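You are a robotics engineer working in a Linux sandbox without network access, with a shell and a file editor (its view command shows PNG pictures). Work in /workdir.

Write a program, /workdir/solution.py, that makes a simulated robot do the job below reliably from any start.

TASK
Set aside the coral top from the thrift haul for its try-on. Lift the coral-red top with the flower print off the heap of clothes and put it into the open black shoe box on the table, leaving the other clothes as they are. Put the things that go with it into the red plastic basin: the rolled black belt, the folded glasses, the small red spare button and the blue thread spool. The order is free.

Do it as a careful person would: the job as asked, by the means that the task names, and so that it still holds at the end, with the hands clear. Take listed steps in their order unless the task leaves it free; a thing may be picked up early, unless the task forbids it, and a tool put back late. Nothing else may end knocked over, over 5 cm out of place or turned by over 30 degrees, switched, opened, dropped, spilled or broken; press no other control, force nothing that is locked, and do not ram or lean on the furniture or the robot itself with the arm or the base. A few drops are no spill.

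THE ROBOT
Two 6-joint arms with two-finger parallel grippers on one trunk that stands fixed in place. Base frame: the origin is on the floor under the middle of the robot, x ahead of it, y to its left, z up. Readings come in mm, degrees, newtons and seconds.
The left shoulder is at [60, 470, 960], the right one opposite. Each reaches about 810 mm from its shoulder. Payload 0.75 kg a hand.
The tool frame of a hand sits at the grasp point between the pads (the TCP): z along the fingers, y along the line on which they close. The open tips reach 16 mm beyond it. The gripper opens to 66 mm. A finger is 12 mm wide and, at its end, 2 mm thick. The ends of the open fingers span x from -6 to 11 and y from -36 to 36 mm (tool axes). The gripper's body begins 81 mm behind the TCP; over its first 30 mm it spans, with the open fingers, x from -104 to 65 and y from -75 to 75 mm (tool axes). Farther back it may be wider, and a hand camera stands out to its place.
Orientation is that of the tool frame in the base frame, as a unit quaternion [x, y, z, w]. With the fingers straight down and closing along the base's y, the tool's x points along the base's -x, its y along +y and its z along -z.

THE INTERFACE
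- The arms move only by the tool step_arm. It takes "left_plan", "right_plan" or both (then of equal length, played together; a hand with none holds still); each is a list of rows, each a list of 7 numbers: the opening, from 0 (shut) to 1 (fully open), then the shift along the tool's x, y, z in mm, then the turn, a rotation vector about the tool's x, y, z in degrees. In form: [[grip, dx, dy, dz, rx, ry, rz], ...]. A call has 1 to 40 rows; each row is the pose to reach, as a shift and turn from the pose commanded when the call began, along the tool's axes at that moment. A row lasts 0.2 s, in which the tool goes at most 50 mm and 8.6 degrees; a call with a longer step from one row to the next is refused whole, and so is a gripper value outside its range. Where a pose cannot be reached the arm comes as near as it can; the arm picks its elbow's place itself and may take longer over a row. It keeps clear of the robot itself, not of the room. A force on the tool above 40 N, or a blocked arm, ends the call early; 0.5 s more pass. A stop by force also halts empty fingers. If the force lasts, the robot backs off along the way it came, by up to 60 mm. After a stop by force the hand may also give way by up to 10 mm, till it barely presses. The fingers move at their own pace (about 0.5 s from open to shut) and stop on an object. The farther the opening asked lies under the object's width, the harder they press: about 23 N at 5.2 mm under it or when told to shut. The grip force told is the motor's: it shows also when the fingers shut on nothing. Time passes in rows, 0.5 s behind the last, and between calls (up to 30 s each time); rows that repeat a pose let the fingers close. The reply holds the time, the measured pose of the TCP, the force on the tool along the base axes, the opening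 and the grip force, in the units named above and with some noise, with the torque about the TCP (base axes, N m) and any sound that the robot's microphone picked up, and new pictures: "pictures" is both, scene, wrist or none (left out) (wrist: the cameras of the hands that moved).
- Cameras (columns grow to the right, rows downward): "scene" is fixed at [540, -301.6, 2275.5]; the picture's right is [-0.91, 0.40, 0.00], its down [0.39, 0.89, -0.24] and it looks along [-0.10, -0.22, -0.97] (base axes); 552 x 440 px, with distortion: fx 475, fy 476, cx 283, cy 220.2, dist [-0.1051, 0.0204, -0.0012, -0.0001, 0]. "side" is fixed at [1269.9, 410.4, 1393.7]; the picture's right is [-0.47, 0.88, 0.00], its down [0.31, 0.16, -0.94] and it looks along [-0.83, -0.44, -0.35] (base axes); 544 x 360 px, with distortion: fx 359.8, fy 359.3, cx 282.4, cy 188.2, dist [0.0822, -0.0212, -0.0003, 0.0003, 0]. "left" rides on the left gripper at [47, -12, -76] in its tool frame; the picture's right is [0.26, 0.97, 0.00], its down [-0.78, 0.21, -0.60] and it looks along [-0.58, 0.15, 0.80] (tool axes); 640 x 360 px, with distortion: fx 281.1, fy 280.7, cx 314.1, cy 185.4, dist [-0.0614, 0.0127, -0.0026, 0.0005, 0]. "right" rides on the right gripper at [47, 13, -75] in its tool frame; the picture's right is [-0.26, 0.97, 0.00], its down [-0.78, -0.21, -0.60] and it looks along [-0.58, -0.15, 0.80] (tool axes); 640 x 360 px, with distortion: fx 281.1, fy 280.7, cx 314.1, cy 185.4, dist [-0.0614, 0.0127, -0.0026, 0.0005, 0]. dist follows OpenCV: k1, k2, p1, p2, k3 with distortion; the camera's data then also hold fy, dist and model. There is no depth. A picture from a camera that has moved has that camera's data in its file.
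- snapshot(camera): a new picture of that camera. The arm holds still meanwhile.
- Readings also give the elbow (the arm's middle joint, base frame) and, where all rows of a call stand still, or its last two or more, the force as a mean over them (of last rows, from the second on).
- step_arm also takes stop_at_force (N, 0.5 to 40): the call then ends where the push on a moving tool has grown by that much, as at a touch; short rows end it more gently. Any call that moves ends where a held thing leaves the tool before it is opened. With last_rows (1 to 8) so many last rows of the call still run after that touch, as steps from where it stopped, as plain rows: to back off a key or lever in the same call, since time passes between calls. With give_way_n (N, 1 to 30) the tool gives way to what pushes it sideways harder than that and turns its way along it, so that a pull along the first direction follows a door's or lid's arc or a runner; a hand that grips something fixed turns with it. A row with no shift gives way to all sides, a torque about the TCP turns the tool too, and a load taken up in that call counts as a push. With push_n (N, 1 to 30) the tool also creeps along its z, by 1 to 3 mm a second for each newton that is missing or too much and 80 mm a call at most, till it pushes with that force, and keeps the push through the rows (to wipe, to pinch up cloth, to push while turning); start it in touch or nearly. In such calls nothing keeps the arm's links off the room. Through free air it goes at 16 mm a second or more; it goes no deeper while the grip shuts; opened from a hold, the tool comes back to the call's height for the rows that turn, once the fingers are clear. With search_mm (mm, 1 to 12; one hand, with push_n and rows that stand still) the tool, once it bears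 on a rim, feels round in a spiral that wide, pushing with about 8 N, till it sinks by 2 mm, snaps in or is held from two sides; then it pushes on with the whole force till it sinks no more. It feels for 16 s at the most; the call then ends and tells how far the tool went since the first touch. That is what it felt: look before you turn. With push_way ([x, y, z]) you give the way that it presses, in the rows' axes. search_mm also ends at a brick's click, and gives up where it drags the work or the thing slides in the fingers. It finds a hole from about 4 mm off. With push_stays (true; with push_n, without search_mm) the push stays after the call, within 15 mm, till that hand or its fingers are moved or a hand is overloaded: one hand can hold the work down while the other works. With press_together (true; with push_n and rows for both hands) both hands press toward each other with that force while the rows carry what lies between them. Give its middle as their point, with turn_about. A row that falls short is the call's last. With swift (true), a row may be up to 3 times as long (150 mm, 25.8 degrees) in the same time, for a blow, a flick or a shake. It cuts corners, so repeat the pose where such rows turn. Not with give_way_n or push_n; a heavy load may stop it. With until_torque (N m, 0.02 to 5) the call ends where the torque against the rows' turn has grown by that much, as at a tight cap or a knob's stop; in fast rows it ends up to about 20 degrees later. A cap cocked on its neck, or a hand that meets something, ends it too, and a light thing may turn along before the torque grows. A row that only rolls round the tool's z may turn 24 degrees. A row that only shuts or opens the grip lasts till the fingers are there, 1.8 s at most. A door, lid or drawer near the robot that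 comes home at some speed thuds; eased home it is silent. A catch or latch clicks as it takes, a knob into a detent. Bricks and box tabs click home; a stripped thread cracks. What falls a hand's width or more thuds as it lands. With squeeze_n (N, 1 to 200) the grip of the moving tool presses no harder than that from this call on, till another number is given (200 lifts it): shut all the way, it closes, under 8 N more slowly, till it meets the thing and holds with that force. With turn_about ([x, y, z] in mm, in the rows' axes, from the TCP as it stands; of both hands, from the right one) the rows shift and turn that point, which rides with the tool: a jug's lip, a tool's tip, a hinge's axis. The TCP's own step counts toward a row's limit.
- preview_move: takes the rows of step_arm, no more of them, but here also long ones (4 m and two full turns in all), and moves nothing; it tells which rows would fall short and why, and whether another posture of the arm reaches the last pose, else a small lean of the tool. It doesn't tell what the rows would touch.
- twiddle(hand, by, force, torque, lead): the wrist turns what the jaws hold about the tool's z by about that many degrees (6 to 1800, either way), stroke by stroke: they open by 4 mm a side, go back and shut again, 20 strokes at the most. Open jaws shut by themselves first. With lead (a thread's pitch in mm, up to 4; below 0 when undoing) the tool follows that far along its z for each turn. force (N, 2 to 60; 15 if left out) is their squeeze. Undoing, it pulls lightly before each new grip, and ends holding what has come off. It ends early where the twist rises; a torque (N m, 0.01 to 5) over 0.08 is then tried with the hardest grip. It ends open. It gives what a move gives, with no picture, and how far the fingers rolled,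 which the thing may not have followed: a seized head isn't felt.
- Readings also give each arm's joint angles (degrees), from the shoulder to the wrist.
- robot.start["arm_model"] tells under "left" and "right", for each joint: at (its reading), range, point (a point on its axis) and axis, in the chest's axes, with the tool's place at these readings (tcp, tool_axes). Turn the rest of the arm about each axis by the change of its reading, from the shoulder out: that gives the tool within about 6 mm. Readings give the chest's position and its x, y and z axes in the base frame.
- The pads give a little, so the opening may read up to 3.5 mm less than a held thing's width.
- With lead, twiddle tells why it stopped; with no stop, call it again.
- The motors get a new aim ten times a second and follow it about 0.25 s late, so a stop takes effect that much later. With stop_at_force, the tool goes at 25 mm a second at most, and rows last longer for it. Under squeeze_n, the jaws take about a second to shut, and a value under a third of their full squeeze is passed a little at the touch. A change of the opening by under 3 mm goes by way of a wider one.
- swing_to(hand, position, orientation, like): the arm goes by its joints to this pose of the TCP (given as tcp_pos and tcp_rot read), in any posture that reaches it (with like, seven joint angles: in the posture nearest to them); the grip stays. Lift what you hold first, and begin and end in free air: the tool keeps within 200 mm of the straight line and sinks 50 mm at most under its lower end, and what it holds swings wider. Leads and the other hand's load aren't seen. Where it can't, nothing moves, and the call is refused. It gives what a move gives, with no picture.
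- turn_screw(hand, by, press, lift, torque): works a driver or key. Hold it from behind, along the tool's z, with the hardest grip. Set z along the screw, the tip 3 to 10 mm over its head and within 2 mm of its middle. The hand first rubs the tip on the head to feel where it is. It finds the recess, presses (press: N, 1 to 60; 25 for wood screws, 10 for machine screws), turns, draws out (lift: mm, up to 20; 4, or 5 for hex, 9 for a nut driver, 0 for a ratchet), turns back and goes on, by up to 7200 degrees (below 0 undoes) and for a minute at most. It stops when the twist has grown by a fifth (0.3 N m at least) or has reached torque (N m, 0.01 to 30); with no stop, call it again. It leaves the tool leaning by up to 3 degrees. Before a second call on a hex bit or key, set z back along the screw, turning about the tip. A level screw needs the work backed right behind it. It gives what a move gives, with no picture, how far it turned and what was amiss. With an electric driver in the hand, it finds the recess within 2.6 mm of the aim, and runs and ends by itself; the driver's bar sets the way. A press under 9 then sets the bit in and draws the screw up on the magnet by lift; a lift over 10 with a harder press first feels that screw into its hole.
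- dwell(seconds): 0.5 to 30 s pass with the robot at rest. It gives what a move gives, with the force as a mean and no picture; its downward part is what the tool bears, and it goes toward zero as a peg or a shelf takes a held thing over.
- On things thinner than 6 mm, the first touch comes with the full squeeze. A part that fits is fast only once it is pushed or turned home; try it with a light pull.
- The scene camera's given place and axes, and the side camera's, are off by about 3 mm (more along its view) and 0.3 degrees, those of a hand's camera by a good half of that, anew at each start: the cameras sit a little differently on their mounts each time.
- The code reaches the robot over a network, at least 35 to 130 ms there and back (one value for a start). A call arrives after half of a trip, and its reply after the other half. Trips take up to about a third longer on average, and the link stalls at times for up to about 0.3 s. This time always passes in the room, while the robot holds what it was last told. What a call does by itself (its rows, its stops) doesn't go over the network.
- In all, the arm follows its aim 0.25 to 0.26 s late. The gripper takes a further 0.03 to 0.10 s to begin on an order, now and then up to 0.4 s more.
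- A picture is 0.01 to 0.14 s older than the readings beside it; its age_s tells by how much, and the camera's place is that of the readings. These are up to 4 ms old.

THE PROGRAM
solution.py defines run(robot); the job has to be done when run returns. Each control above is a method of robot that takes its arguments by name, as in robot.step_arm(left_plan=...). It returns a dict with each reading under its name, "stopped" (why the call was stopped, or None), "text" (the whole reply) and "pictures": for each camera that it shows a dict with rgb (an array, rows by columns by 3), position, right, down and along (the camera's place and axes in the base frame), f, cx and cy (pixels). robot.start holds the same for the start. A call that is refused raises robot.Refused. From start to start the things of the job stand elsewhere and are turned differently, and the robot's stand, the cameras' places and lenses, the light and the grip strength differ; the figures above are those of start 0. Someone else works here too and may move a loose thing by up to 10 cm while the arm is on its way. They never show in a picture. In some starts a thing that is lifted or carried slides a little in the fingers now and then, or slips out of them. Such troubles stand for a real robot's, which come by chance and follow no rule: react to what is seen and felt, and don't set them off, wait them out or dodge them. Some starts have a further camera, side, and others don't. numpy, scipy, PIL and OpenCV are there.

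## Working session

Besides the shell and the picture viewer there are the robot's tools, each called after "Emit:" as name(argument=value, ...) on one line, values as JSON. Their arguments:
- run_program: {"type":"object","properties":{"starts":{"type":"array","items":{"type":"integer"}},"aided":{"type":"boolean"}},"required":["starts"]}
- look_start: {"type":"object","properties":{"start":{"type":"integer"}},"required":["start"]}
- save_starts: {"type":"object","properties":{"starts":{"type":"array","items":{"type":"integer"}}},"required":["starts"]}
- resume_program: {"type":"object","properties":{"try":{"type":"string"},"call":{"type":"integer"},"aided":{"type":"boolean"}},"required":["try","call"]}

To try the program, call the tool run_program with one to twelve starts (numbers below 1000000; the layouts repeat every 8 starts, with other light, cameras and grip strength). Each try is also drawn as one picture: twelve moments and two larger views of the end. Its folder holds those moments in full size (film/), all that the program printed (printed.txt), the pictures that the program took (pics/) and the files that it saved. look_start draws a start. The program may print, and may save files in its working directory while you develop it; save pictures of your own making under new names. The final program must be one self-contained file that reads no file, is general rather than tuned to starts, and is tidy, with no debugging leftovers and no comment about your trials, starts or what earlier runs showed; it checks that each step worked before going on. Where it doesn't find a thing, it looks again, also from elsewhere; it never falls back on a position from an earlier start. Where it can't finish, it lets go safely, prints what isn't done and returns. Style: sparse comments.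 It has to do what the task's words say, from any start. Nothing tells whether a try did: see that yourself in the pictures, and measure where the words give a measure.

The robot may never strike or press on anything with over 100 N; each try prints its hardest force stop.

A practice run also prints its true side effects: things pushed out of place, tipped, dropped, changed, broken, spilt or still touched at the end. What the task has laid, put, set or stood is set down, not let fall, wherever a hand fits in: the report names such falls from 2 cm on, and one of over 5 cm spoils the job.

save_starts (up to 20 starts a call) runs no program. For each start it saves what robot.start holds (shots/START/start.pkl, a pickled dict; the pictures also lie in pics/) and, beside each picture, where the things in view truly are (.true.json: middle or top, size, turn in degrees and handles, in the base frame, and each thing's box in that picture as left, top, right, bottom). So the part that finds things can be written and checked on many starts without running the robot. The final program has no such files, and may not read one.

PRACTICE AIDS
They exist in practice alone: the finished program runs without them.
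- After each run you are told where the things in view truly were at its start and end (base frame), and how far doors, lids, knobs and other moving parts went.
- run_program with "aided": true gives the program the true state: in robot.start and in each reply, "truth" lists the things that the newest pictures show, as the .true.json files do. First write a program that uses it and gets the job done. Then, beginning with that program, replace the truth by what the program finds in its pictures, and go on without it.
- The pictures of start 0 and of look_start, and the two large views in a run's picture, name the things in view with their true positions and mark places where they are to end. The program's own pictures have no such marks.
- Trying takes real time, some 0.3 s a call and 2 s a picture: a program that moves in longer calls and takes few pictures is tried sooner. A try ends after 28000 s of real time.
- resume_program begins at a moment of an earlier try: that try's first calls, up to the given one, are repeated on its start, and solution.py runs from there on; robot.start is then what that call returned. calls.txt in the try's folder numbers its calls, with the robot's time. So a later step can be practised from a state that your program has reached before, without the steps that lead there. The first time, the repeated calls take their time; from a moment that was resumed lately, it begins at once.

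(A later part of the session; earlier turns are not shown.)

View /workdir/w/side.png

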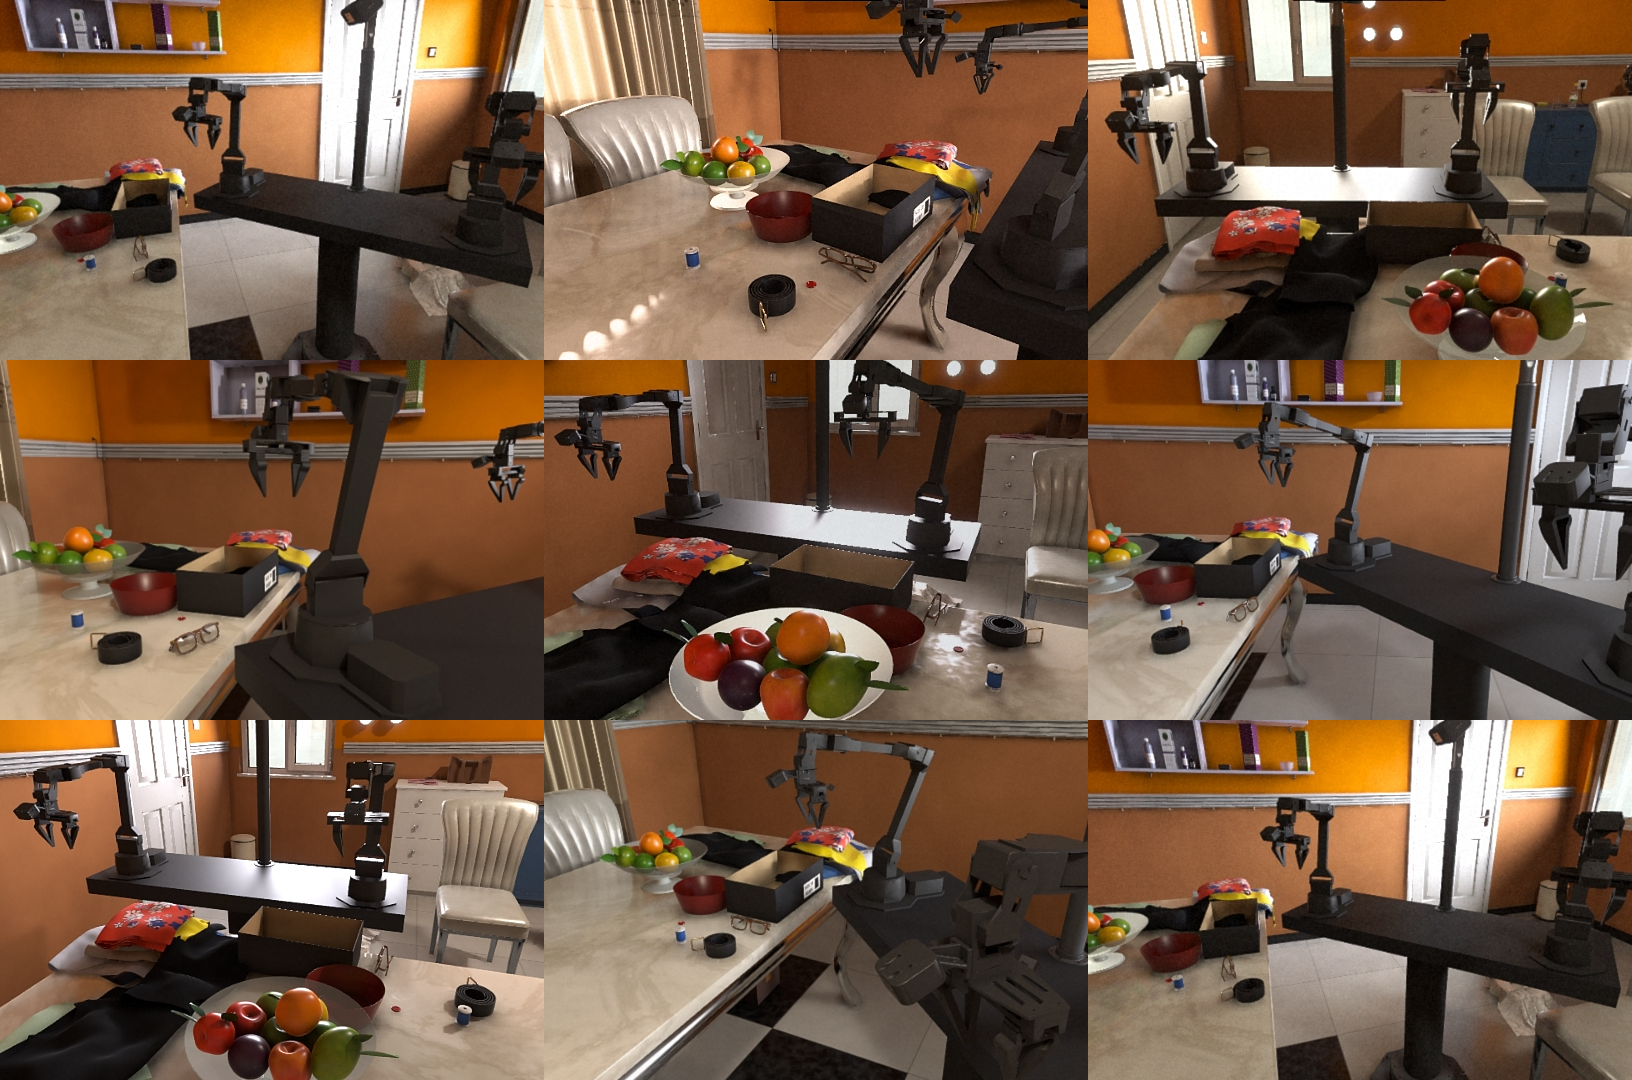

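```bash
cd /workdir; cat > w/util.py <<'E'
import pickle, json, glob, numpy as np, cv2
def load(s): return pickle.load(open(f'/workdir/shots/{s}/start.pkl','rb'))
def truth(s):
    T={}
    for f in sorted(glob.glob(f'/workdir/shots/{s}/pics/*.true.json')):
        for t in json.load(open(f))['things']: T.setdefault(t['name'],t)
    return T
def project(p,P):
    P=np.asarray(P,float); d=P-p['position']
    x=d@p['right']/(d@p['along']); y=d@p['down']/(d@p['along'])
    k1,k2,p1,p2,k3=p['dist']; r2=x*x+y*y; k=1+k1*r2+k2*r2*r2+k3*r2**3
    xd=x*k+2*p1*x*y+p2*(r2+2*x*x); yd=y*k+p1*(r2+2*y*y)+2*p2*x*y
    return np.stack([p['f']*xd+p['cx'],p['fy']*yd+p['cy']],-1)
def ortho(p,z,x0,x1,y0,y1,res):
    xs=np.arange(x1,x0,-res); ys=np.arange(y1,y0,-res)
    X,Y=np.meshgrid(xs,ys,indexing='ij')
    uv=project(p,np.stack([X,Y,np.full_like(X,z,dtype=float)],-1)).astype(np.float32)
    return cv2.remap(p['rgb'],uv[...,0],uv[...,1],cv2.INTER_CUBIC)
E
python3 -c "
import sys; sys.path.insert(0,'w')
from util import *
for s in range(8):
    T=truth(s); d=load(s); t=T['coral print fleece top']
    for side,sy in (('left',470),('right',-470)):
        sh=np.array([60,sy,960.])
        print(s,side,d['arm_model'][side]['point'][1],[int(np.linalg.norm(np.array(c)-sh)) for c in t['corners']], 'box',int(np.linalg.norm(np.array(T['shoe box']['centre'])-sh)))
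print(truth(3)['coral print fleece top'])
d=load(3); im=ortho(d['pictures']['scene'],850,0,1300,-300,1000,1.25)[:,:,::-1].copy()
cv2.circle(im,(int((1000-470)/1.25),int((1300-60)/1.25)),int(814/1.25),(0,255,0),1)
cv2.imwrite('w/o3.png',im)
"
```

```text
0 left [60.0, 470.0, 0.0] [1696, 1555, 1401, 1566] box 1223
0 right [60.0, -470.0, 0.0] [762, 634, 472, 642] box 392
1 left [60.0, 470.0, 0.0] [887, 738, 608, 788] box 428
1 right [60.0, -470.0, 0.0] [634, 728, 548, 430] box 898
2 left [60.0, 470.0, 0.0] [896, 737, 627, 814] box 405
2 right [60.0, -470.0, 0.0] [569, 659, 480, 363] box 833
3 left [60.0, 470.0, 0.0] [1142, 968, 887, 1078] box 603
3 right [60.0, -470.0, 0.0] [1262, 1212, 984, 1059] box 1060
4 left [60.0, 470.0, 0.0] [887, 738, 608, 788] box 428
4 right [60.0, -470.0, 0.0] [634, 728, 548, 430] box 898
5 left [60.0, 470.0, 0.0] [1696, 1555, 1401, 1566] box 1223
5 right [60.0, -470.0, 0.0] [762, 634, 472, 642] box 393
6 left [60.0, 470.0, 0.0] [887, 738, 608, 788] box 428
6 right [60.0, -470.0, 0.0] [634, 728, 548, 430] box 898
7 left [60.0, 470.0, 0.0] [1696, 1555, 1401, 1566] box 1223
7 right [60.0, -470.0, 0.0] [762, 634, 472, 642] box 393
{'name': 'coral print fleece top', 'centre': [1008.0, 114.0, 850.0], 'corners': [[1151.0, 154.0, 838.0], [1001.0, 283.0, 830.0], [856.0, 97.0, 840.0], [1014.0, -21.0, 851.0]], 'top_z': 880.0, 'own_corners': [[982.0, 280.0, 842.0], [1001.0, 283.0, 830.0], [1030.0, 230.0, 851.0], [1015.0, 226.0, 853.0]], 'lies_open': 0.33, 'neck': [1125.0, 119.0, 816.0], 'box': [95, 315, 197, 372]}
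```

View /workdir/w/o3.png

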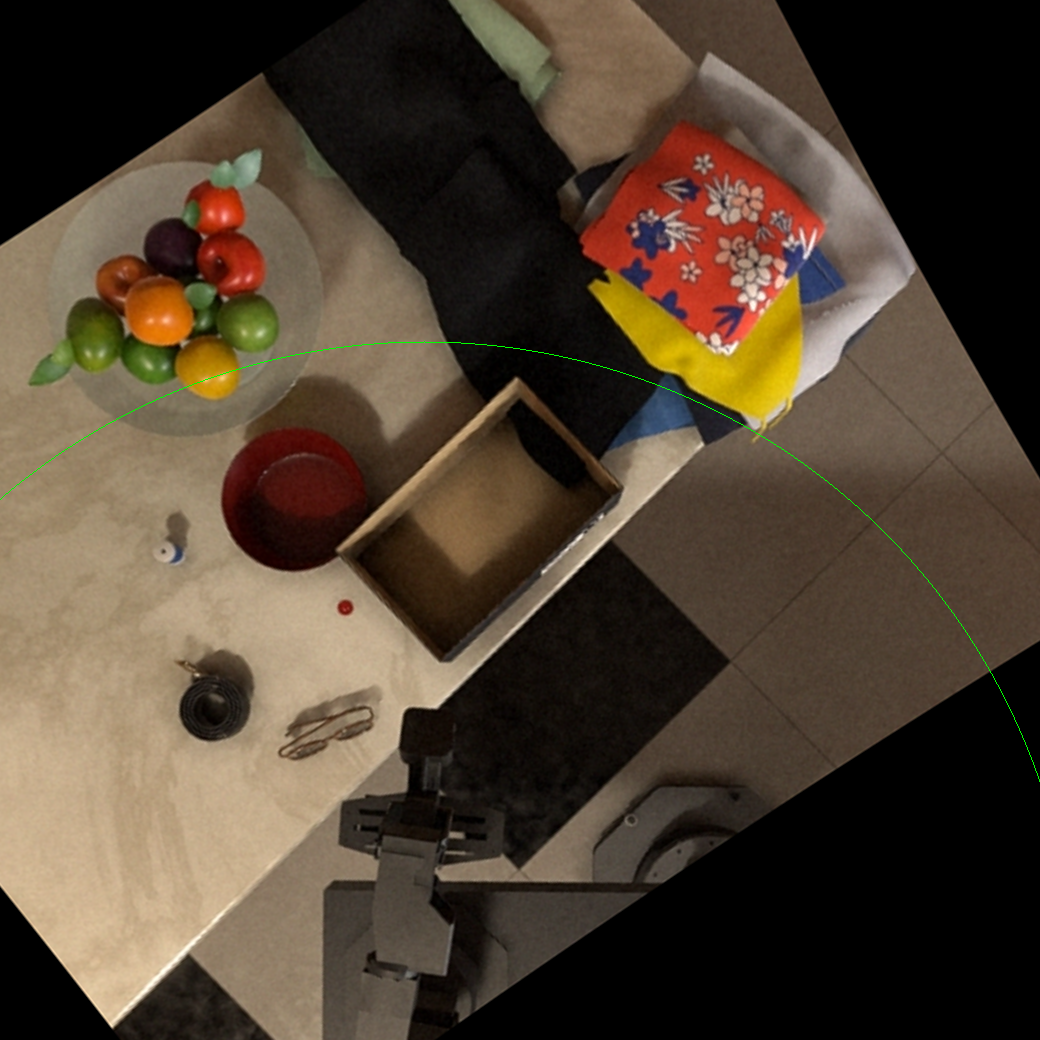

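```bash
cd /workdir; cat > w/base0.py <<'E'
import numpy as np, cv2, pickle, time
from scipy.spatial.transform import Rotation as Rot

def down(yaw, lean=0.0, toward=None):
    R = Rot.from_euler('z', yaw, degrees=True).as_matrix() @ np.diag([-1., 1., -1.])
    if lean:
        a = np.radians(yaw if toward is None else toward)
        R = Rot.from_rotvec(np.radians(lean) * np.array([np.sin(a), -np.cos(a), 0])).as_matrix() @ R
    return R

LOG = []
class Arm:
    def __init__(s, robot, side):
        s.robot, s.side = robot, side
        s.r = robot.start
        s.cp, s.cR = s.pose()
        s.grip = 1.0
    def pose(s):
        return np.array(s.r[s.side + '_tcp_pos']), Rot.from_quat(s.r[s.side + '_tcp_rot']).as_matrix()
    def rows(s, p, R, grip, v=40, w=8):
        d = s.cR.T @ (np.array(p) - s.cp); rv = Rot.from_matrix(s.cR.T @ R).as_rotvec(degrees=True)
        n = int(max(1, np.ceil(np.linalg.norm(d) / v), np.ceil(np.linalg.norm(rv) / w)))
        return [[grip, *(d * k / n), *(rv * k / n)] for k in range(1, n + 1)]
    def go(s, p, R=None, grip=None, v=40, w=8, hold=0, tag='', **kw):
        R = s.cR if R is None else R
        s.grip = s.grip if grip is None else grip
        rows = s.rows(p, R, s.grip, v, w); rows += [rows[-1]] * hold
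        t0 = time.time()
        s.r = s.robot.step_arm(**{s.side + '_plan': [[float(x) for x in r] for r in rows]}, **kw)
        s.cp, s.cR = np.array(p, float), R
        s.show(tag, t0)
        return s.r
    def swing(s, p, R, tag='swing'):
        t0 = time.time()
        s.r = s.robot.swing_to(hand=s.side, position=[float(x) for x in p], orientation=[float(x) for x in Rot.from_matrix(R).as_quat()])
        s.cp, s.cR = np.array(p, float), R
        s.show(tag, t0)
    def show(s, tag, t0):
        mp, mR = s.pose(); r = s.r
        print(f"{tag} t={r['t']} real={time.time()-t0:.1f} cmd={s.cp.round(1)} err={(mp-s.cp).round(1)} rerr={Rot.from_matrix(mR@s.cR.T).as_rotvec(degrees=True).round(1)} F={r[s.side+'_wrist_force']} gap={r[s.side+'_finger_gap']} gf={r[s.side+'_grasp_force']} q={r[s.side+'_joint angles']} stop={r['stopped']}")
        LOG.append((tag, s.cp.copy(), s.cR.copy(), dict(r)))
def save():
    pickle.dump(LOG, open('log.pkl', 'wb'))
E
cat w/base0.py > solution.py; cat >> solution.py <<'E'
def run(robot):
    T = {t['name']: t for t in robot.start['truth']}
    a = Arm(robot, 'right')
    print(robot.preview_move(right_plan=[[1,0,0,0,0,0,0],[1,-600,0,0,0,0,0]])['text'])
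    a.go([450,-470,1000], down(0), pictures='both'); print(a.r['text']); print(a.r.keys())
    for n in ['rolled belt','folded glasses','thread spool','button']:
        c = np.array(T[n]['centre']); yaw = np.degrees(np.arctan2(c[1]+470, c[0]-60))
        u = np.array([np.cos(np.radians(yaw)), np.sin(np.radians(yaw)), 0])
        a.go([c[0]-20*u[0], c[1]-20*u[1], 900], down(yaw, 8), hold=2, tag=n, pictures='wrist')
    c = np.array(T['thread spool']['centre']);
    a.go([600,-500,900], down(0), hold=2)
    a.go([600,-470,800], down(0), hold=2, grip=0.5, pictures='both'); 
    a.go([600,-470,750], down(0), v=5, stop_at_force=6, pictures='both'); print(a.r['text'])
    r = robot.preview_move(right_plan=[[1,0,0,0,0,0,0]]); print(r)
    a.r = robot.step_arm(right_plan=[[0.5,0,0,0,0,0,0]]*3); a.show('hold',time.time())
    a.r = robot.step_arm(right_plan=[[0.5,0,0,-40,0,0,0],[0.5,0,0,-80,0,0,0],[0.5,0,0,-120,0,0,0]]); a.show('up',time.time())
    a.swing([500,-500,1020], down(0)); print(a.r['text'])
    a.go([400,-700,1020], down(-35), grip=1, hold=2, pictures='wrist')
    a.go([200,-870,1020], down(-70), hold=2, pictures='wrist')
    a.go([60,-930,980], down(-90), hold=2, pictures='both')
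    a.go([60,-900,920], down(-90,30), hold=2, pictures='both')
    save()
E
```

```text
(no output)
```

Emit:
run_program(starts=[0], aided=true)

```text
start 0: the program ran to its end; ended at 25 s after 17 calls; force stops 0; side effects: none; picture: runs/003_start0/film.png
truly, at the start (base frame, mm): rolled belt middle [618.0, -369.0, 779.0], turned -38.0 degrees; red plastic basin middle [573.0, -743.0, 798.0], turned -135.0 degrees; folded glasses middle [542.0, -523.0, 781.0], turned -128.0 degrees; button middle [659.0, -653.0, 762.0], turned 99.0 degrees; thread spool middle [674.0, -583.0, 781.0], turned -72.0 degrees; coral print fleece top middle [44.0, -1079.0, 850.0], its own corners (two of the hem, then the upper outer ends) [[209.0, -1053.0, 842.0], [213.0, -1072.0, 830.0], [159.0, -1101.0, 851.0], [155.0, -1085.0, 853.0]], the middle of its top edge [48.0, -1196.0, 816.0], 33% lying open; shoe box middle [334.0, -714.0, 820.0], turned -136.0 degrees
truly, at the end (base frame, mm): rolled belt middle [618.0, -369.0, 779.0], turned -38.0 degrees; red plastic basin middle [573.0, -743.0, 798.0], turned -135.0 degrees; folded glasses middle [540.0, -524.0, 781.0], turned -128.0 degrees; button middle [659.0, -653.0, 762.0], turned 99.0 degrees; thread spool middle [674.0, -583.0, 781.0], turned -72.0 degrees; coral print fleece top middle [44.0, -1079.0, 850.0], its own corners (two of the hem, then the upper outer ends) [[209.0, -1053.0, 842.0], [213.0, -1072.0, 830.0], [159.0, -1101.0, 851.0], [155.0, -1085.0, 853.0]], the middle of its top edge [48.0, -1196.0, 816.0], 33% lying open; shoe box middle [334.0, -714.0, 820.0], turned -136.0 degrees; yellow halter top middle [8.0, -962.0, 792.0], its own corners [[-45.0, -864.0, 631.0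], [-77.0, -890.0, 631.0], [17.0, -1167.0, 821.0], [202.0, -1009.0, 844.0]], 99% lying open; light blue jeans middle [57.0, -966.0, 762.0], its own corners (two of the hem, then the upper outer ends) [[-122.0, -983.0, 627.0], [-144.0, -965.0, 640.0], [-104.0, -944.0, 768.0], [-104.0, -946.0, 774.0]], the middle of its top edge [-68.0, -1131.0, 767.0], 30% lying open; denim shorts middle [55.0, -1053.0, 822.0], its own corners (two of the hem, then the upper outer ends) [[-135.0, -1038.0, 790.0], [-136.0, -1032.0, 791.0], [112.0, -924.0, 805.0], [113.0, -925.0, 799.0]], the middle of its top edge [223.0, -1043.0, 801.0], 51% lying open; taupe knitted tank middle [62.0, -1090.0, 804.0], its own corners (two of the hem, then the upper outer ends) [[-110.0, -1104.0, 780.0], [-112.0, -1117.0, 794.0], [-55.0, -1129.0, 804.0], [-56.0, -1114.0, 807.0]], the middle of its top edge [57.0, -1201.0, 823.0], 34% lying open; navy vest top middle [-2.0, -1072.0, 772.0], its own corners (two of the hem, then the upper outer ends) [[-186.0, -997.0, 684.0], [-26.0, -1289.0, 709.0], [-51.0, -1263.0, 762.0], [-175.0, -1000.0, 746.0]], the middle of its top edge [-99.0, -1120.0, 770.0], 58% lying open; white sleeveless blouse middle [-9.0, -1093.0, 778.0], its own corners (two of the hem, then the upper outer ends) [[251.0, -1085.0, 761.0], [-32.0, -861.0, 719.0], [-22.0, -888.0, 784.0], [196.0, -1071.0, 771.0]], the middle of its top edge [69.0, -996.0, 789.0], 56% lying open; black fleece shorts middle [275.0, -990.0, 796.0], its own corners (two of the hem, then the upper outer ends) [[220.0, -767.0, 762.0], [225.0, -768.0, 770.0], [449.0, -1077.0, 798.0], [445.0, -1076.0, 773.0]], the middle of its top edge [341.0, -1204.0, 802.0], 43% lying open
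-1072.0, 830.0], [26.0, -926.0, 840.0], [-92.0, -1085.0, 851.0]], 'top_z': 880.0, 'own_corners': [[209.0, -1053.0, 842.0], [213.0, -1072.0, 830.0], [159.0, -1101.0, 851.0], [155.0, -1085.0, 853.0]], 'lies_open': 0.33, 'neck': [48.0, -1196.0, 816.0]}, {'name': 'shoe box', 'centre': [334.0, -714.0, 820.0], 'size': [311.0, 191.0, 116.0], 'yaw': -136.0, 'tilt': 1, 'foot_top_z': [760.0, 880.0]}, {'name': 'plastic yellow quince', 'centre': [669.0, -900.0, 871.0], 'size': [75.0, 75.0, 70.0], 'yaw': -120.0, 'tilt': 11, 'foot_top_z': [826.0, 915.0]}], 'pictures': {}}
hold t=14.9 real=0.0 cmd=[ 600. -470.  750.] err=[ 5.9 -1.9 50.3] rerr=[ 0.  -1.   0.3] F=[2.2, 0.3, 0.0] gap=33.1 gf=0.1 q=[-0.2, 48.7, 0.0, 63.4, 0.0, 66.9, -0.5] stop=None
up t=16.0 real=0.0 cmd=[ 600. -470.  750.] err=[  2.4  -1.4 153.7] rerr=[0.  1.  0.3] F=[-3.4, 0.3, -8.0] gap=32.9 gf=0.0 q=[-0.2, 43.0, 0.0, 53.8, 0.0, 84.3, -0.5] stop=None
swing t=17.3 real=1.7 cmd=[ 500. -500. 1020.] err=[  4.3   1.6 -16.9] rerr=[0.2 1.7 0.1] F=[19.2, -0.2, 2.5] gap=32.9 gf=0.0 q=[-3.7, 18.6, 0.0, 75.7, 0.1, 87.5, -3.9] stop=None
t: 17.3
left_tcp_pos: [396.9, 470.7, 1101.0]
left_tcp_rot: [0.0, 1.0, 0.001, -0.004]
left_wrist_force: [0.9, 0.2, 0.9]
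left_wrist_torque: [-0.05, -0.01, 0.02]
left_finger_gap: 66.0
left_grasp_force: 0.0
left_joint angles: [-0.1, -3.5, 0.0, 86.3, -0.1, 97.8, -0.1]
left_elbow: [100.9, 470.1, 1263.1]
right_tcp_pos: [504.3, -498.4, 1003.1]
right_tcp_rot: [-0.001, 1.0, 0.002, -0.015]
right_wrist_force: [19.2, -0.2, 2.5]
right_wrist_torque: [0.05, -0.39, -0.06]
right_finger_gap: 32.9
right_grasp_force: 0.0
right_joint angles: [-3.7, 18.6, 0.0, 75.7, 0.1, 87.5, -3.9]
right_elbow: [212.0, -479.9, 1225.0]
chest position: [-0.0, 0.2, 959.9]
chest axes: [[1.0, -0.0001, 0.0], [0.0001, 1.0, 0.0], [0.0, 0.0, 1.0]]
 t=19.4 real=3.8 cmd=[ 400. -700. 1020.] err=[ -0.1   2.5 -13.2] rerr=[1.  1.7 0.3] F=[-2.9, 1.8, -5.4] gap=66.0 gf=0.1 q=[-33.8, 11.5, 0.0, 85.4, -0.1, 85.2, 0.9] stop=None
 t=21.8 real=4.4 cmd=[ 200. -870. 1020.] err=[ 2.5  2.3 -5.8] rerr=[1.  0.4 0.4] F=[-5.5, 17.2, -7.1] gap=66.0 gf=0.0 q=[-70.3, 13.3, 0.0, 81.3, 0.0, 86.5, -0.7] stop=None
 t=23.6 real=3.5 cmd=[  60. -930.  980.] err=[ 1.   5.5 -5.7] rerr=[1.5 0.1 0.3] F=[0.2, 18.6, -5.0] gap=66.0 gf=0.0 q=[-89.8, 21.0, 0.0, 77.6, -0.1, 82.9, -0.2] stop=None
 t=25.4 real=3.7 cmd=[  60. -900.  920.] err=[ -0.8   2.6 -14.6] rerr=[ 2.1  0.4 -0.1] F=[-1.3, -16.3, -2.2] gap=66.0 gf=0.0 q=[-90.0, 5.4, 0.0, 119.3, -0.7, 27.4, 0.4] stop=None
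```

```bash
cd /workdir/runs/003_start0; ls . pics film; cut -c1-420 printed.txt | grep -v "^left_\|^chest" | head -70; cat calls.txt | cut -c1-200
```

```text
.:
calls.txt
film
film.png
log.pkl
pics
printed.txt
solution.py

film:
00_0s.png
01_2s.png
02_2s.png
03_8s.png
04_12s.png
05_14s.png
06_14s.png
07_19s.png
08_24s.png
09_25s.png
10_25s.png
11_25s.png

pics:
000_left.json
000_left.png
000_right.json
000_right.png
000_scene.json
000_scene.png
000_side.json
000_side.png
002_right.json
002_right.png
002_scene.json
002_scene.png
003_right.json
003_right.png
004_right.json
004_right.png
005_right.json
005_right.png
007_right.json
007_right.png
009_right.json
009_right.png
009_scene.json
009_scene.png
010_right.json
010_right.png
010_scene.json
010_scene.png
015_right.json
015_right.png
017_right.json
017_right.png
018_right.json
018_right.png
018_scene.json
018_scene.png
019_right.json
019_right.png
019_scene.json
019_scene.png
right hand would fall short: row 2 (row 2: joint 5 at its end (1 is at the shoulder); short by 368.0 mm and 0.0 degrees; no clear posture reaches the last pose from here)
 t=1.6 real=3.8 cmd=[ 450. -470. 1000.] err=[-5.7  1.   1.5] rerr=[ 0.2  0.7 -0.1] F=[-13.2, 0.9, -4.1] gap=66.0 gf=0.0 q=[0.0, 6.1, 0.0, 93.6, 0.2, 81.0, 0.1] stop=None
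t: 1.6
right_tcp_pos: [444.3, -469.0, 1001.5]
right_tcp_rot: [0.001, 1.0, 0.002, -0.006]
right_wrist_force: [-13.2, 0.9, -4.1]
right_wrist_torque: [-0.07, 0.35, -0.01]
right_finger_gap: 66.0
right_grasp_force: 0.0
right_joint angles: [0.0, 6.1, 0.0, 93.6, 0.2, 81.0, 0.1]
right_elbow: [151.0, -469.9, 1252.1]
right joints allow a turn about the tool's z of: [170.0, -170.0]
dict_keys(['stopped', 'text', 't', 'left_tcp_pos', 'left_tcp_rot', 'left_wrist_force', 'left_wrist_torque', 'left_finger_gap', 'left_grasp_force', 'left_joint angles', 'left_elbow', 'right_tcp_pos', 'right_tcp_rot', 'right_wrist_force', 'right_wrist_torque', 'right_finger_gap', 'right_grasp_force', 'right_joint angles', 'right_elbow', "right joints allow a turn about the tool's z of", 'chest position', 'chest axes', 
rolled belt t=3.8 real=3.9 cmd=[ 598.3 -372.6  900. ] err=[-0.6 -1.8 -1.9] rerr=[ 0.1  0.4 -0.6] F=[-6.8, -2.0, 2.7] gap=66.0 gf=0.0 q=[10.0, 36.8, 0.0, 66.3, 0.1, 69.4, 0.3] stop=None
folded glasses t=5.8 real=3.7 cmd=[ 522.1 -520.8  900. ] err=[ -1.2   3.2 -13.6] rerr=[ 0.5  1.9 -0. ] F=[18.5, -0.8, -0.6] gap=66.0 gf=0.1 q=[-6.0, 22.8, 0.0, 92.5, 0.3, 58.6, 0.1] stop=None
thread spool t=7.6 real=3.4 cmd=[ 654.3 -579.4  900. ] err=[-2.   2.  -3.4] rerr=[0.7 0.6 0.2] F=[-35.5, 6.3, -5.2] gap=66.0 gf=0.1 q=[-10.5, 53.5, 0.0, 35.7, 0.5, 83.5, -0.4] stop=None
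button t=8.9 real=3.0 cmd=[ 639.9 -647.2  900. ] err=[ 0.6  1.7 -4. ] rerr=[0.7 0.4 0.2] F=[-34.3, 10.7, -5.6] gap=66.0 gf=0.1 q=[-17.0, 55.5, 0.0, 32.0, 0.5, 85.0, -0.1] stop=None
 t=10.7 real=2.2 cmd=[ 600. -500.  900.] err=[ -1.   -1.5 -20.1] rerr=[ 0.5  1.9 -0.5] F=[29.1, -2.7, -0.8] gap=66.0 gf=0.1 q=[-3.5, 44.1, 0.0, 56.3, 0.3, 81.5, -3.2] stop=None
 t=12.3 real=3.6 cmd=[ 600. -470.  800.] err=[ 3.6 -0.7  3.9] rerr=[ 0.3 -0.3  0.2] F=[6.3, -0.5, 4.7] gap=32.9 gf=0.1 q=[-0.2, 48.5, 0.0, 63.2, 0.3, 68.1, -0.6] stop=None
 t=13.6 real=4.0 cmd=[ 600. -470.  750.] err=[ 5.9 -1.9 50.1] rerr=[ 0.  -1.   0.3] F=[1.9, 0.7, 0.6] gap=32.9 gf=0.3 q=[-0.2, 48.7, 0.0, 63.4, 0.0, 66.8, -0.5] stop=stopped in row 4 (right hand): the force on the tool changed by as much as was asked; the commanded pose now lies on the row's line, as far along as the tool got
t: 13.6
right_tcp_pos: [605.9, -471.9, 800.1]
right_tcp_rot: [-0.003, 1.0, 0.0, 0.009]
right_wrist_force: [1.9, 0.7, 0.6]
right_wrist_torque: [-0.11, -0.27, 0.01]
right_finger_gap: 32.9
right_grasp_force: 0.3
right_joint angles: [-0.2, 48.7, 0.0, 63.4, 0.0, 66.8, -0.5]
right_elbow: [325.0, -471.0, 1113.0]
right joints allow a turn about the tool's z of: [170.0, -170.0]
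stopped in row 4 (right hand): the force on the tool changed by as much as was asked; the commanded pose now lies on the row's line, as far along as the tool got
{'stopped': None, 'text': 'every row is in reach', 'every row is in reach': '', 'truth': [{'name': 'rolled belt', 'centre': [618.0, -369.0, 779.0], 'size': [124.0, 86.0, 38.0], 'yaw': -38.0, 'tilt': 1, 'foot_top_z': [759.0, 798.0]}, {'name': 'red plastic basin', 'centre': [573.0, -743.0, 798.0], 'size': [184.0, 179.0, 76.0], 'yaw': -135.0, 'tilt': 0, 'foot_top_z': [760.0, 836.0]}, {'name': 'folded glasses', 'centre':
hold t=14.9 real=0.0 cmd=[ 600. -470.  750.] err=[ 5.9 -1.9 50.3] rerr=[ 0.  -1.   0.3] F=[2.2, 0.3, 0.0] gap=33.1 gf=0.1 q=[-0.2, 48.7, 0.0, 63.4, 0.0, 66.9, -0.5] stop=None
up t=16.0 real=0.0 cmd=[ 600. -470.  750.] err=[  2.4  -1.4 153.7] rerr=[0.  1.  0.3] F=[-3.4, 0.3, -8.0] gap=32.9 gf=0.0 q=[-0.2, 43.0, 0.0, 53.8, 0.0, 84.3, -0.5] stop=None
swing t=17.3 real=1.7 cmd=[ 500. -500. 1020.] err=[  4.3   1.6 -16.9] rerr=[0.2 1.7 0.1] F=[19.2, -0.2, 2.5] gap=32.9 gf=0.0 q=[-3.7, 18.6, 0.0, 75.7, 0.1, 87.5, -3.9] stop=None
t: 17.3
right_tcp_pos: [504.3, -498.4, 1003.1]
right_tcp_rot: [-0.001, 1.0, 0.002, -0.015]
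right_wrist_force: [19.2, -0.2, 2.5]
right_wrist_torque: [0.05, -0.39, -0.06]
right_finger_gap: 32.9
right_grasp_force: 0.0
right_joint angles: [-3.7, 18.6, 0.0, 75.7, 0.1, 87.5, -3.9]
right_elbow: [212.0, -479.9, 1225.0]
 t=19.4 real=3.8 cmd=[ 400. -700. 1020.] err=[ -0.1   2.5 -13.2] rerr=[1.  1.7 0.3] F=[-2.9, 1.8, -5.4] gap=66.0 gf=0.1 q=[-33.8, 11.5, 0.0, 85.4, -0.1, 85.2, 0.9] stop=None
 t=21.8 real=4.4 cmd=[ 200. -870. 1020.] err=[ 2.5  2.3 -5.8] rerr=[1.  0.4 0.4] F=[-5.5, 17.2, -7.1] gap=66.0 gf=0.0 q=[-70.3, 13.3, 0.0, 81.3, 0.0, 86.5, -0.7] stop=None
 t=23.6 real=3.5 cmd=[  60. -930.  980.] err=[ 1.   5.5 -5.7] rerr=[1.5 0.1 0.3] F=[0.2, 18.6, -5.0] gap=66.0 gf=0.0 q=[-89.8, 21.0, 0.0, 77.6, -0.1, 82.9, -0.2] stop=None
 t=25.4 real=3.7 cmd=[  60. -900.  920.] err=[ -0.8   2.6 -14.6] rerr=[ 2.1  0.4 -0.1] F=[-1.3, -16.3, -2.2] gap=66.0 gf=0.0 q=[-90.0, 5.4, 0.0, 119.3, -0.7, 27.4, 0.4] stop=None
1 0.1 s preview_move
2 1.6 s step_arm
3 3.8 s step_arm
4 5.8 s step_arm
5 7.6 s step_arm
6 8.9 s step_arm
7 10.7 s step_arm
8 12.3 s step_arm
9 13.6 s step_arm
10 13.7 s preview_move
11 14.9 s step_arm
12 16.0 s step_arm
13 17.3 s swing_to
14 19.4 s step_arm
15 21.8 s step_arm
16 23.6 s step_arm
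17 25.4 s step_arm
```

View /workdir/runs/003_start0/film.png

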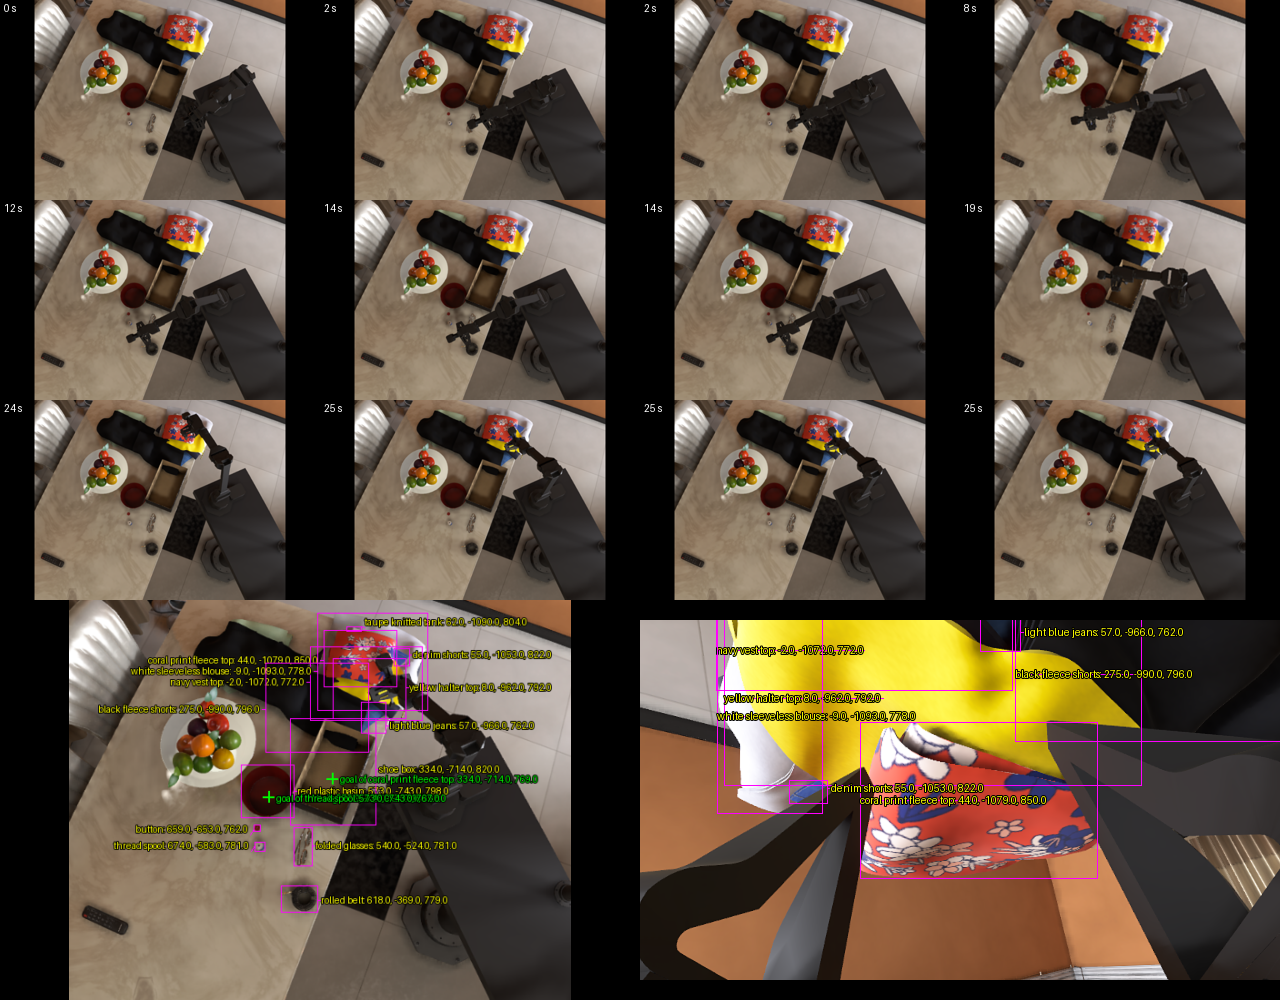

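```bash
cd /workdir; cat > w/mont.py <<'E'
import sys, cv2, numpy as np, os
out, cols, scale = sys.argv[1], int(sys.argv[2]), float(sys.argv[3])
ims=[]
for f in sys.argv[4:]:
    im=cv2.imread(f); im=cv2.resize(im,None,fx=scale,fy=scale,interpolation=cv2.INTER_AREA if scale<1 else cv2.INTER_CUBIC)
    cv2.putText(im,os.path.basename(f)[:-4],(4,14),0,0.5,(0,255,0),1); ims.append(im)
H=max(i.shape[0] for i in ims); W=max(i.shape[1] for i in ims)
ims=[cv2.copyMakeBorder(i,0,H-i.shape[0],0,W-i.shape[1],0) for i in ims]
while len(ims)%cols: ims.append(np.zeros_like(ims[0]))
cv2.imwrite(out,np.vstack([np.hstack(ims[i:i+cols]) for i in range(0,len(ims),cols)]))
E
cd runs/003_start0/pics; python3 /workdir/w/mont.py /workdir/w/a.png 3 1 00[2-9]_right.png 01*_right.png
```

```text
(no output)
```

View /workdir/w/a.png

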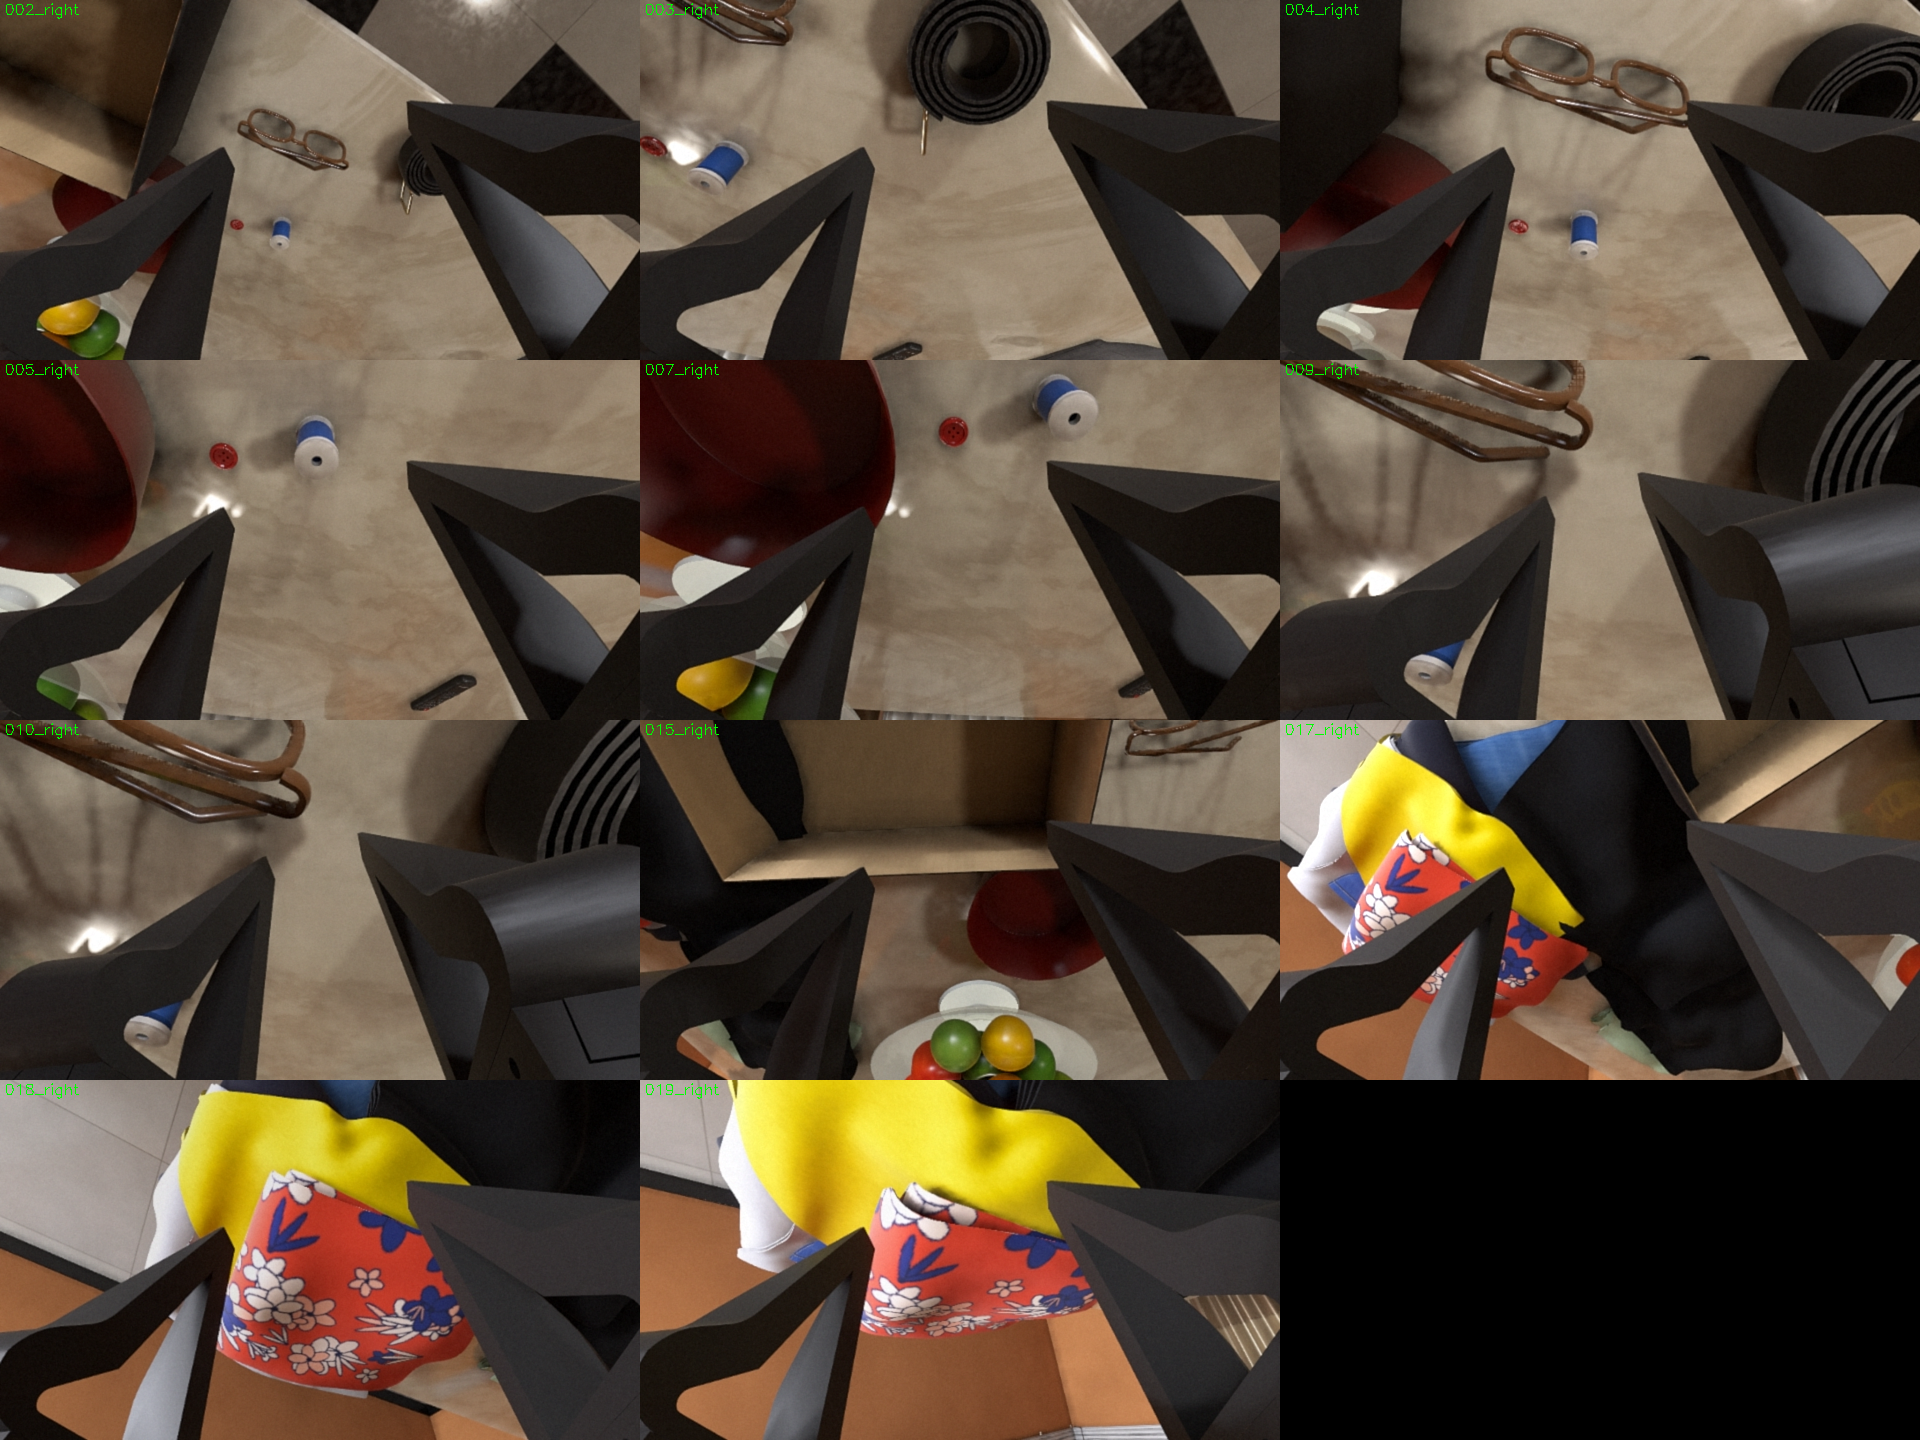

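```bash
cd /workdir; cat > w/e1.py <<'E'
import sys; sys.path.insert(0,'w')
from util import *
L=pickle.load(open('runs/003_start0/log.pkl','rb'))
for tag,cp,cR,r in L:
    if 'right' in r['pictures']:
        p=r['pictures']['right']
        print(tag,cp,p['age_s'])
        for t in r['truth']:
            if t['name'] in('button','thread spool','rolled belt'):
                print('   ',t['name'],project(p,t['centre']).round(1),{k:v for k,v in t.items() if 'box' in k})
print(L[0][3]['truth'])
# start pictures
for s in range(16):
    d=load(s)
    for side in('left','right'):
        th=json.load(open(f'shots/{s}/pics/000_{side}.true.json'))['things']
        o=[]
        for t in th:
            if t['name'] in('button','thread spool') and 'box' in t:
                b=t['box']; o.append((np.array([b[0]+b[2],b[1]+b[3]])/2-project(d['pictures'][side],t['centre'])).round(1))
        if o: print(s,side,o)
E
python3 w/e1.py
```

```text
 [ 450. -470. 1000.] 0.024
    rolled belt [424.8 167.9] {}
    button [234.6 223.6] {}
    thread spool [279.1 230.9] {}
rolled belt [ 598.31978638 -372.5621892   900.        ] 0.029
    rolled belt [317.6  75.6] {}
    button [  8.8 149.6] {}
    thread spool [ 77.3 168.7] {}
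folded glasses [ 522.11982324 -520.81400546  900.        ] 0.036
    rolled belt [545.1 110.6] {}
    button [238.4 225.4] {}
    thread spool [304.2 231.5] {}
thread spool [ 654.3303357  -579.38001292  900.        ] 0.033
    rolled belt [ 863.  -394.3] {}
    button [219.9  94.1] {}
    thread spool [312.6  82.1] {}
button [ 639.87272071 -647.15644055  900.        ] 0.041
    rolled belt [ 4839.  -4215.8] {}
    button [310.1  68. ] {}
    thread spool [418.8  40.5] {}
 [ 600. -470.  800.] 0.035
    rolled belt [576.7 105.4] {}
    button [ 73.4 257.4] {}
    thread spool [162. 281.] {}
 [ 600. -470.  750.] 0.047
    rolled belt [591.1 102.4] {}
    button [ 70.3 256.7] {}
    thread spool [160.4 281.2] {}
 [ 400. -700. 1020.] 0.05
    rolled belt [ 809.7 -105.7] {}
    button [485.8 160.1] {}
    thread spool [551.1 136.7] {}
 [ 200. -870. 1020.] 0.054
    rolled belt [ 6.56057303e+08 -7.27749330e+08] {}
    button [1249.6 -388.6] {}
    thread spool [ 4544.4 -2664.5] {}
 [  60. -930.  980.] 0.028
    rolled belt [-7873.1 13818.3] {}
    button [ 68905016.  -62190312.6] {}
    thread spool [-10614295.3  10628296.5] {}
 [  60. -900.  920.] 0.035
    rolled belt [ 57.5 465.6] {}
    button [-2571.2  2181.1] {}
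    thread spool [-465.5  744. ] {}
[{'name': 'rolled belt', 'centre': [618.0, -369.0, 779.0], 'size': [124.0, 86.0, 38.0], 'yaw': -38.0, 'tilt': 1, 'foot_top_z': [759.0, 798.0]}, {'name': 'red plastic basin', 'centre': [573.0, -743.0, 798.0], 'size': [184.0, 179.0, 76.0], 'yaw': -135.0, 'tilt': 0, 'foot_top_z': [760.0, 836.0]}, {'name': 'folded glasses', 'centre': [542.0, -523.0, 781.0], 'size': [138.0, 50.0, 41.0], 'yaw': -128.0, 'tilt': 0, 'foot_top_z': [760.0, 801.0]}, {'name': 'button', 'centre': [659.0, -653.0, 762.0], 'size': [22.0, 21.0, 4.0], 'yaw': 99.0, 'tilt': 0, 'foot_top_z': [760.0, 764.0]}, {'name': 'thread spool', 'centre': [674.0, -583.0, 781.0], 'size': [28.0, 28.0, 43.0], 'yaw': -72.0, 'tilt': 0, 'foot_top_z': [760.0, 803.0]}, {'name': 'coral print fleece top', 'centre': [44.0, -1079.0, 850.0], 'corners': [[83.0, -1222.0, 838.0], [213.0, -1072.0, 830.0], [26.0, -926.0, 840.0], [-92.0, -1085.0, 851.0]], 'top_z': 880.0, 'own_corners': [[209.0, -1053.0, 842.0], [213.0, -1072.0, 830.0], [159.0, -1101.0, 851.0], [155.0, -1085.0, 853.0]], 'lies_open': 0.33, 'neck': [48.0, -1196.0, 816.0]}, {'name': 'shoe box', 'centre': [334.0, -714.0, 820.0], 'size': [311.0, 191.0, 116.0], 'yaw': -136.0, 'tilt': 1, 'foot_top_z': [760.0, 880.0]}]
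0 right [array([3.7, 0.2]), array([3.2, 0.9])]
1 left [array([-5.3, 15.5]), array([-3.3, 17.2])]
2 left [array([ 8.2, -0.3]), array([11.4,  0.9])]
3 left [array([1.4, 0.5]), array([ 9.7, -6.1])]
5 right [array([5.8, 2.8]), array([6.7, 1.6])]
6 left [array([-9.5, -0.5])]
7 right [array([-17.1,  13.6]), array([-16.5,  12.7])]
8 right [array([ 3.9, -0.3]), array([3. , 1.1])]
9 left [array([-12.7,  16. ])]
10 left [array([10.3, -0.7])]
11 left [array([-0.3, -2.5]), array([ 2.6, -5.2])]
12 left [array([-8.4, -2.4]), array([-9.5, -1.7])]
13 right [array([3. , 3.9]), array([5. , 3.1])]
14 left [array([-11.9,  -1.9])]
15 right [array([-18.5,  10.6]), array([-17.5,  10.3])]
```

```bash
cd /workdir; cat w/base0.py > solution.py; cat >> solution.py <<'E'
def run(robot):
    T = {t['name']: t for t in robot.start['truth']}
    side = 'left' if T['shoe box']['centre'][1] > 0 else 'right'
    sy = 470 if side == 'left' else -470
    a = Arm(robot, side)
    c = (np.array(T['button']['centre']) + T['thread spool']['centre'] + T['rolled belt']['centre']) / 3
    yaw = np.degrees(np.arctan2(c[1]-sy, c[0]-60)); r0 = np.hypot(c[1]-sy, c[0]-60)
    def at(r, dy, z, lean=0, roll=0):
        y = yaw + dy
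        R = down(y, lean) @ Rot.from_euler('z', roll, degrees=True).as_matrix()
        a.go([60 + r*np.cos(np.radians(y)), sy + r*np.sin(np.radians(y)), z], R, hold=2, tag=f'{r:.0f},{dy},{z},{lean},{roll}', pictures='wrist')
    at(r0-100, 0, 1020); at(r0-40, 0, 1000); at(r0-40, 8, 1000); at(r0-40, 0, 1000); at(r0-40, 0, 940); at(r0-40, 0, 900); at(r0-40, 0, 860)
    at(r0-100, 0, 880, -10);at(r0-40, 0, 900); at(r0, 0, 900, 0, 45); at(r0, 0, 900, 0, 90); at(r0, 0, 900, 0, 0); at(r0, 0, 900, 0, -45);  at(r0, 0, 900, 0, -90); at(r0, 0, 900, 0, 0)
    at(r0-40, 0, 900, 15); at(r0, 0, 950, -10);
    save()
E
```

```text
(no output)
```

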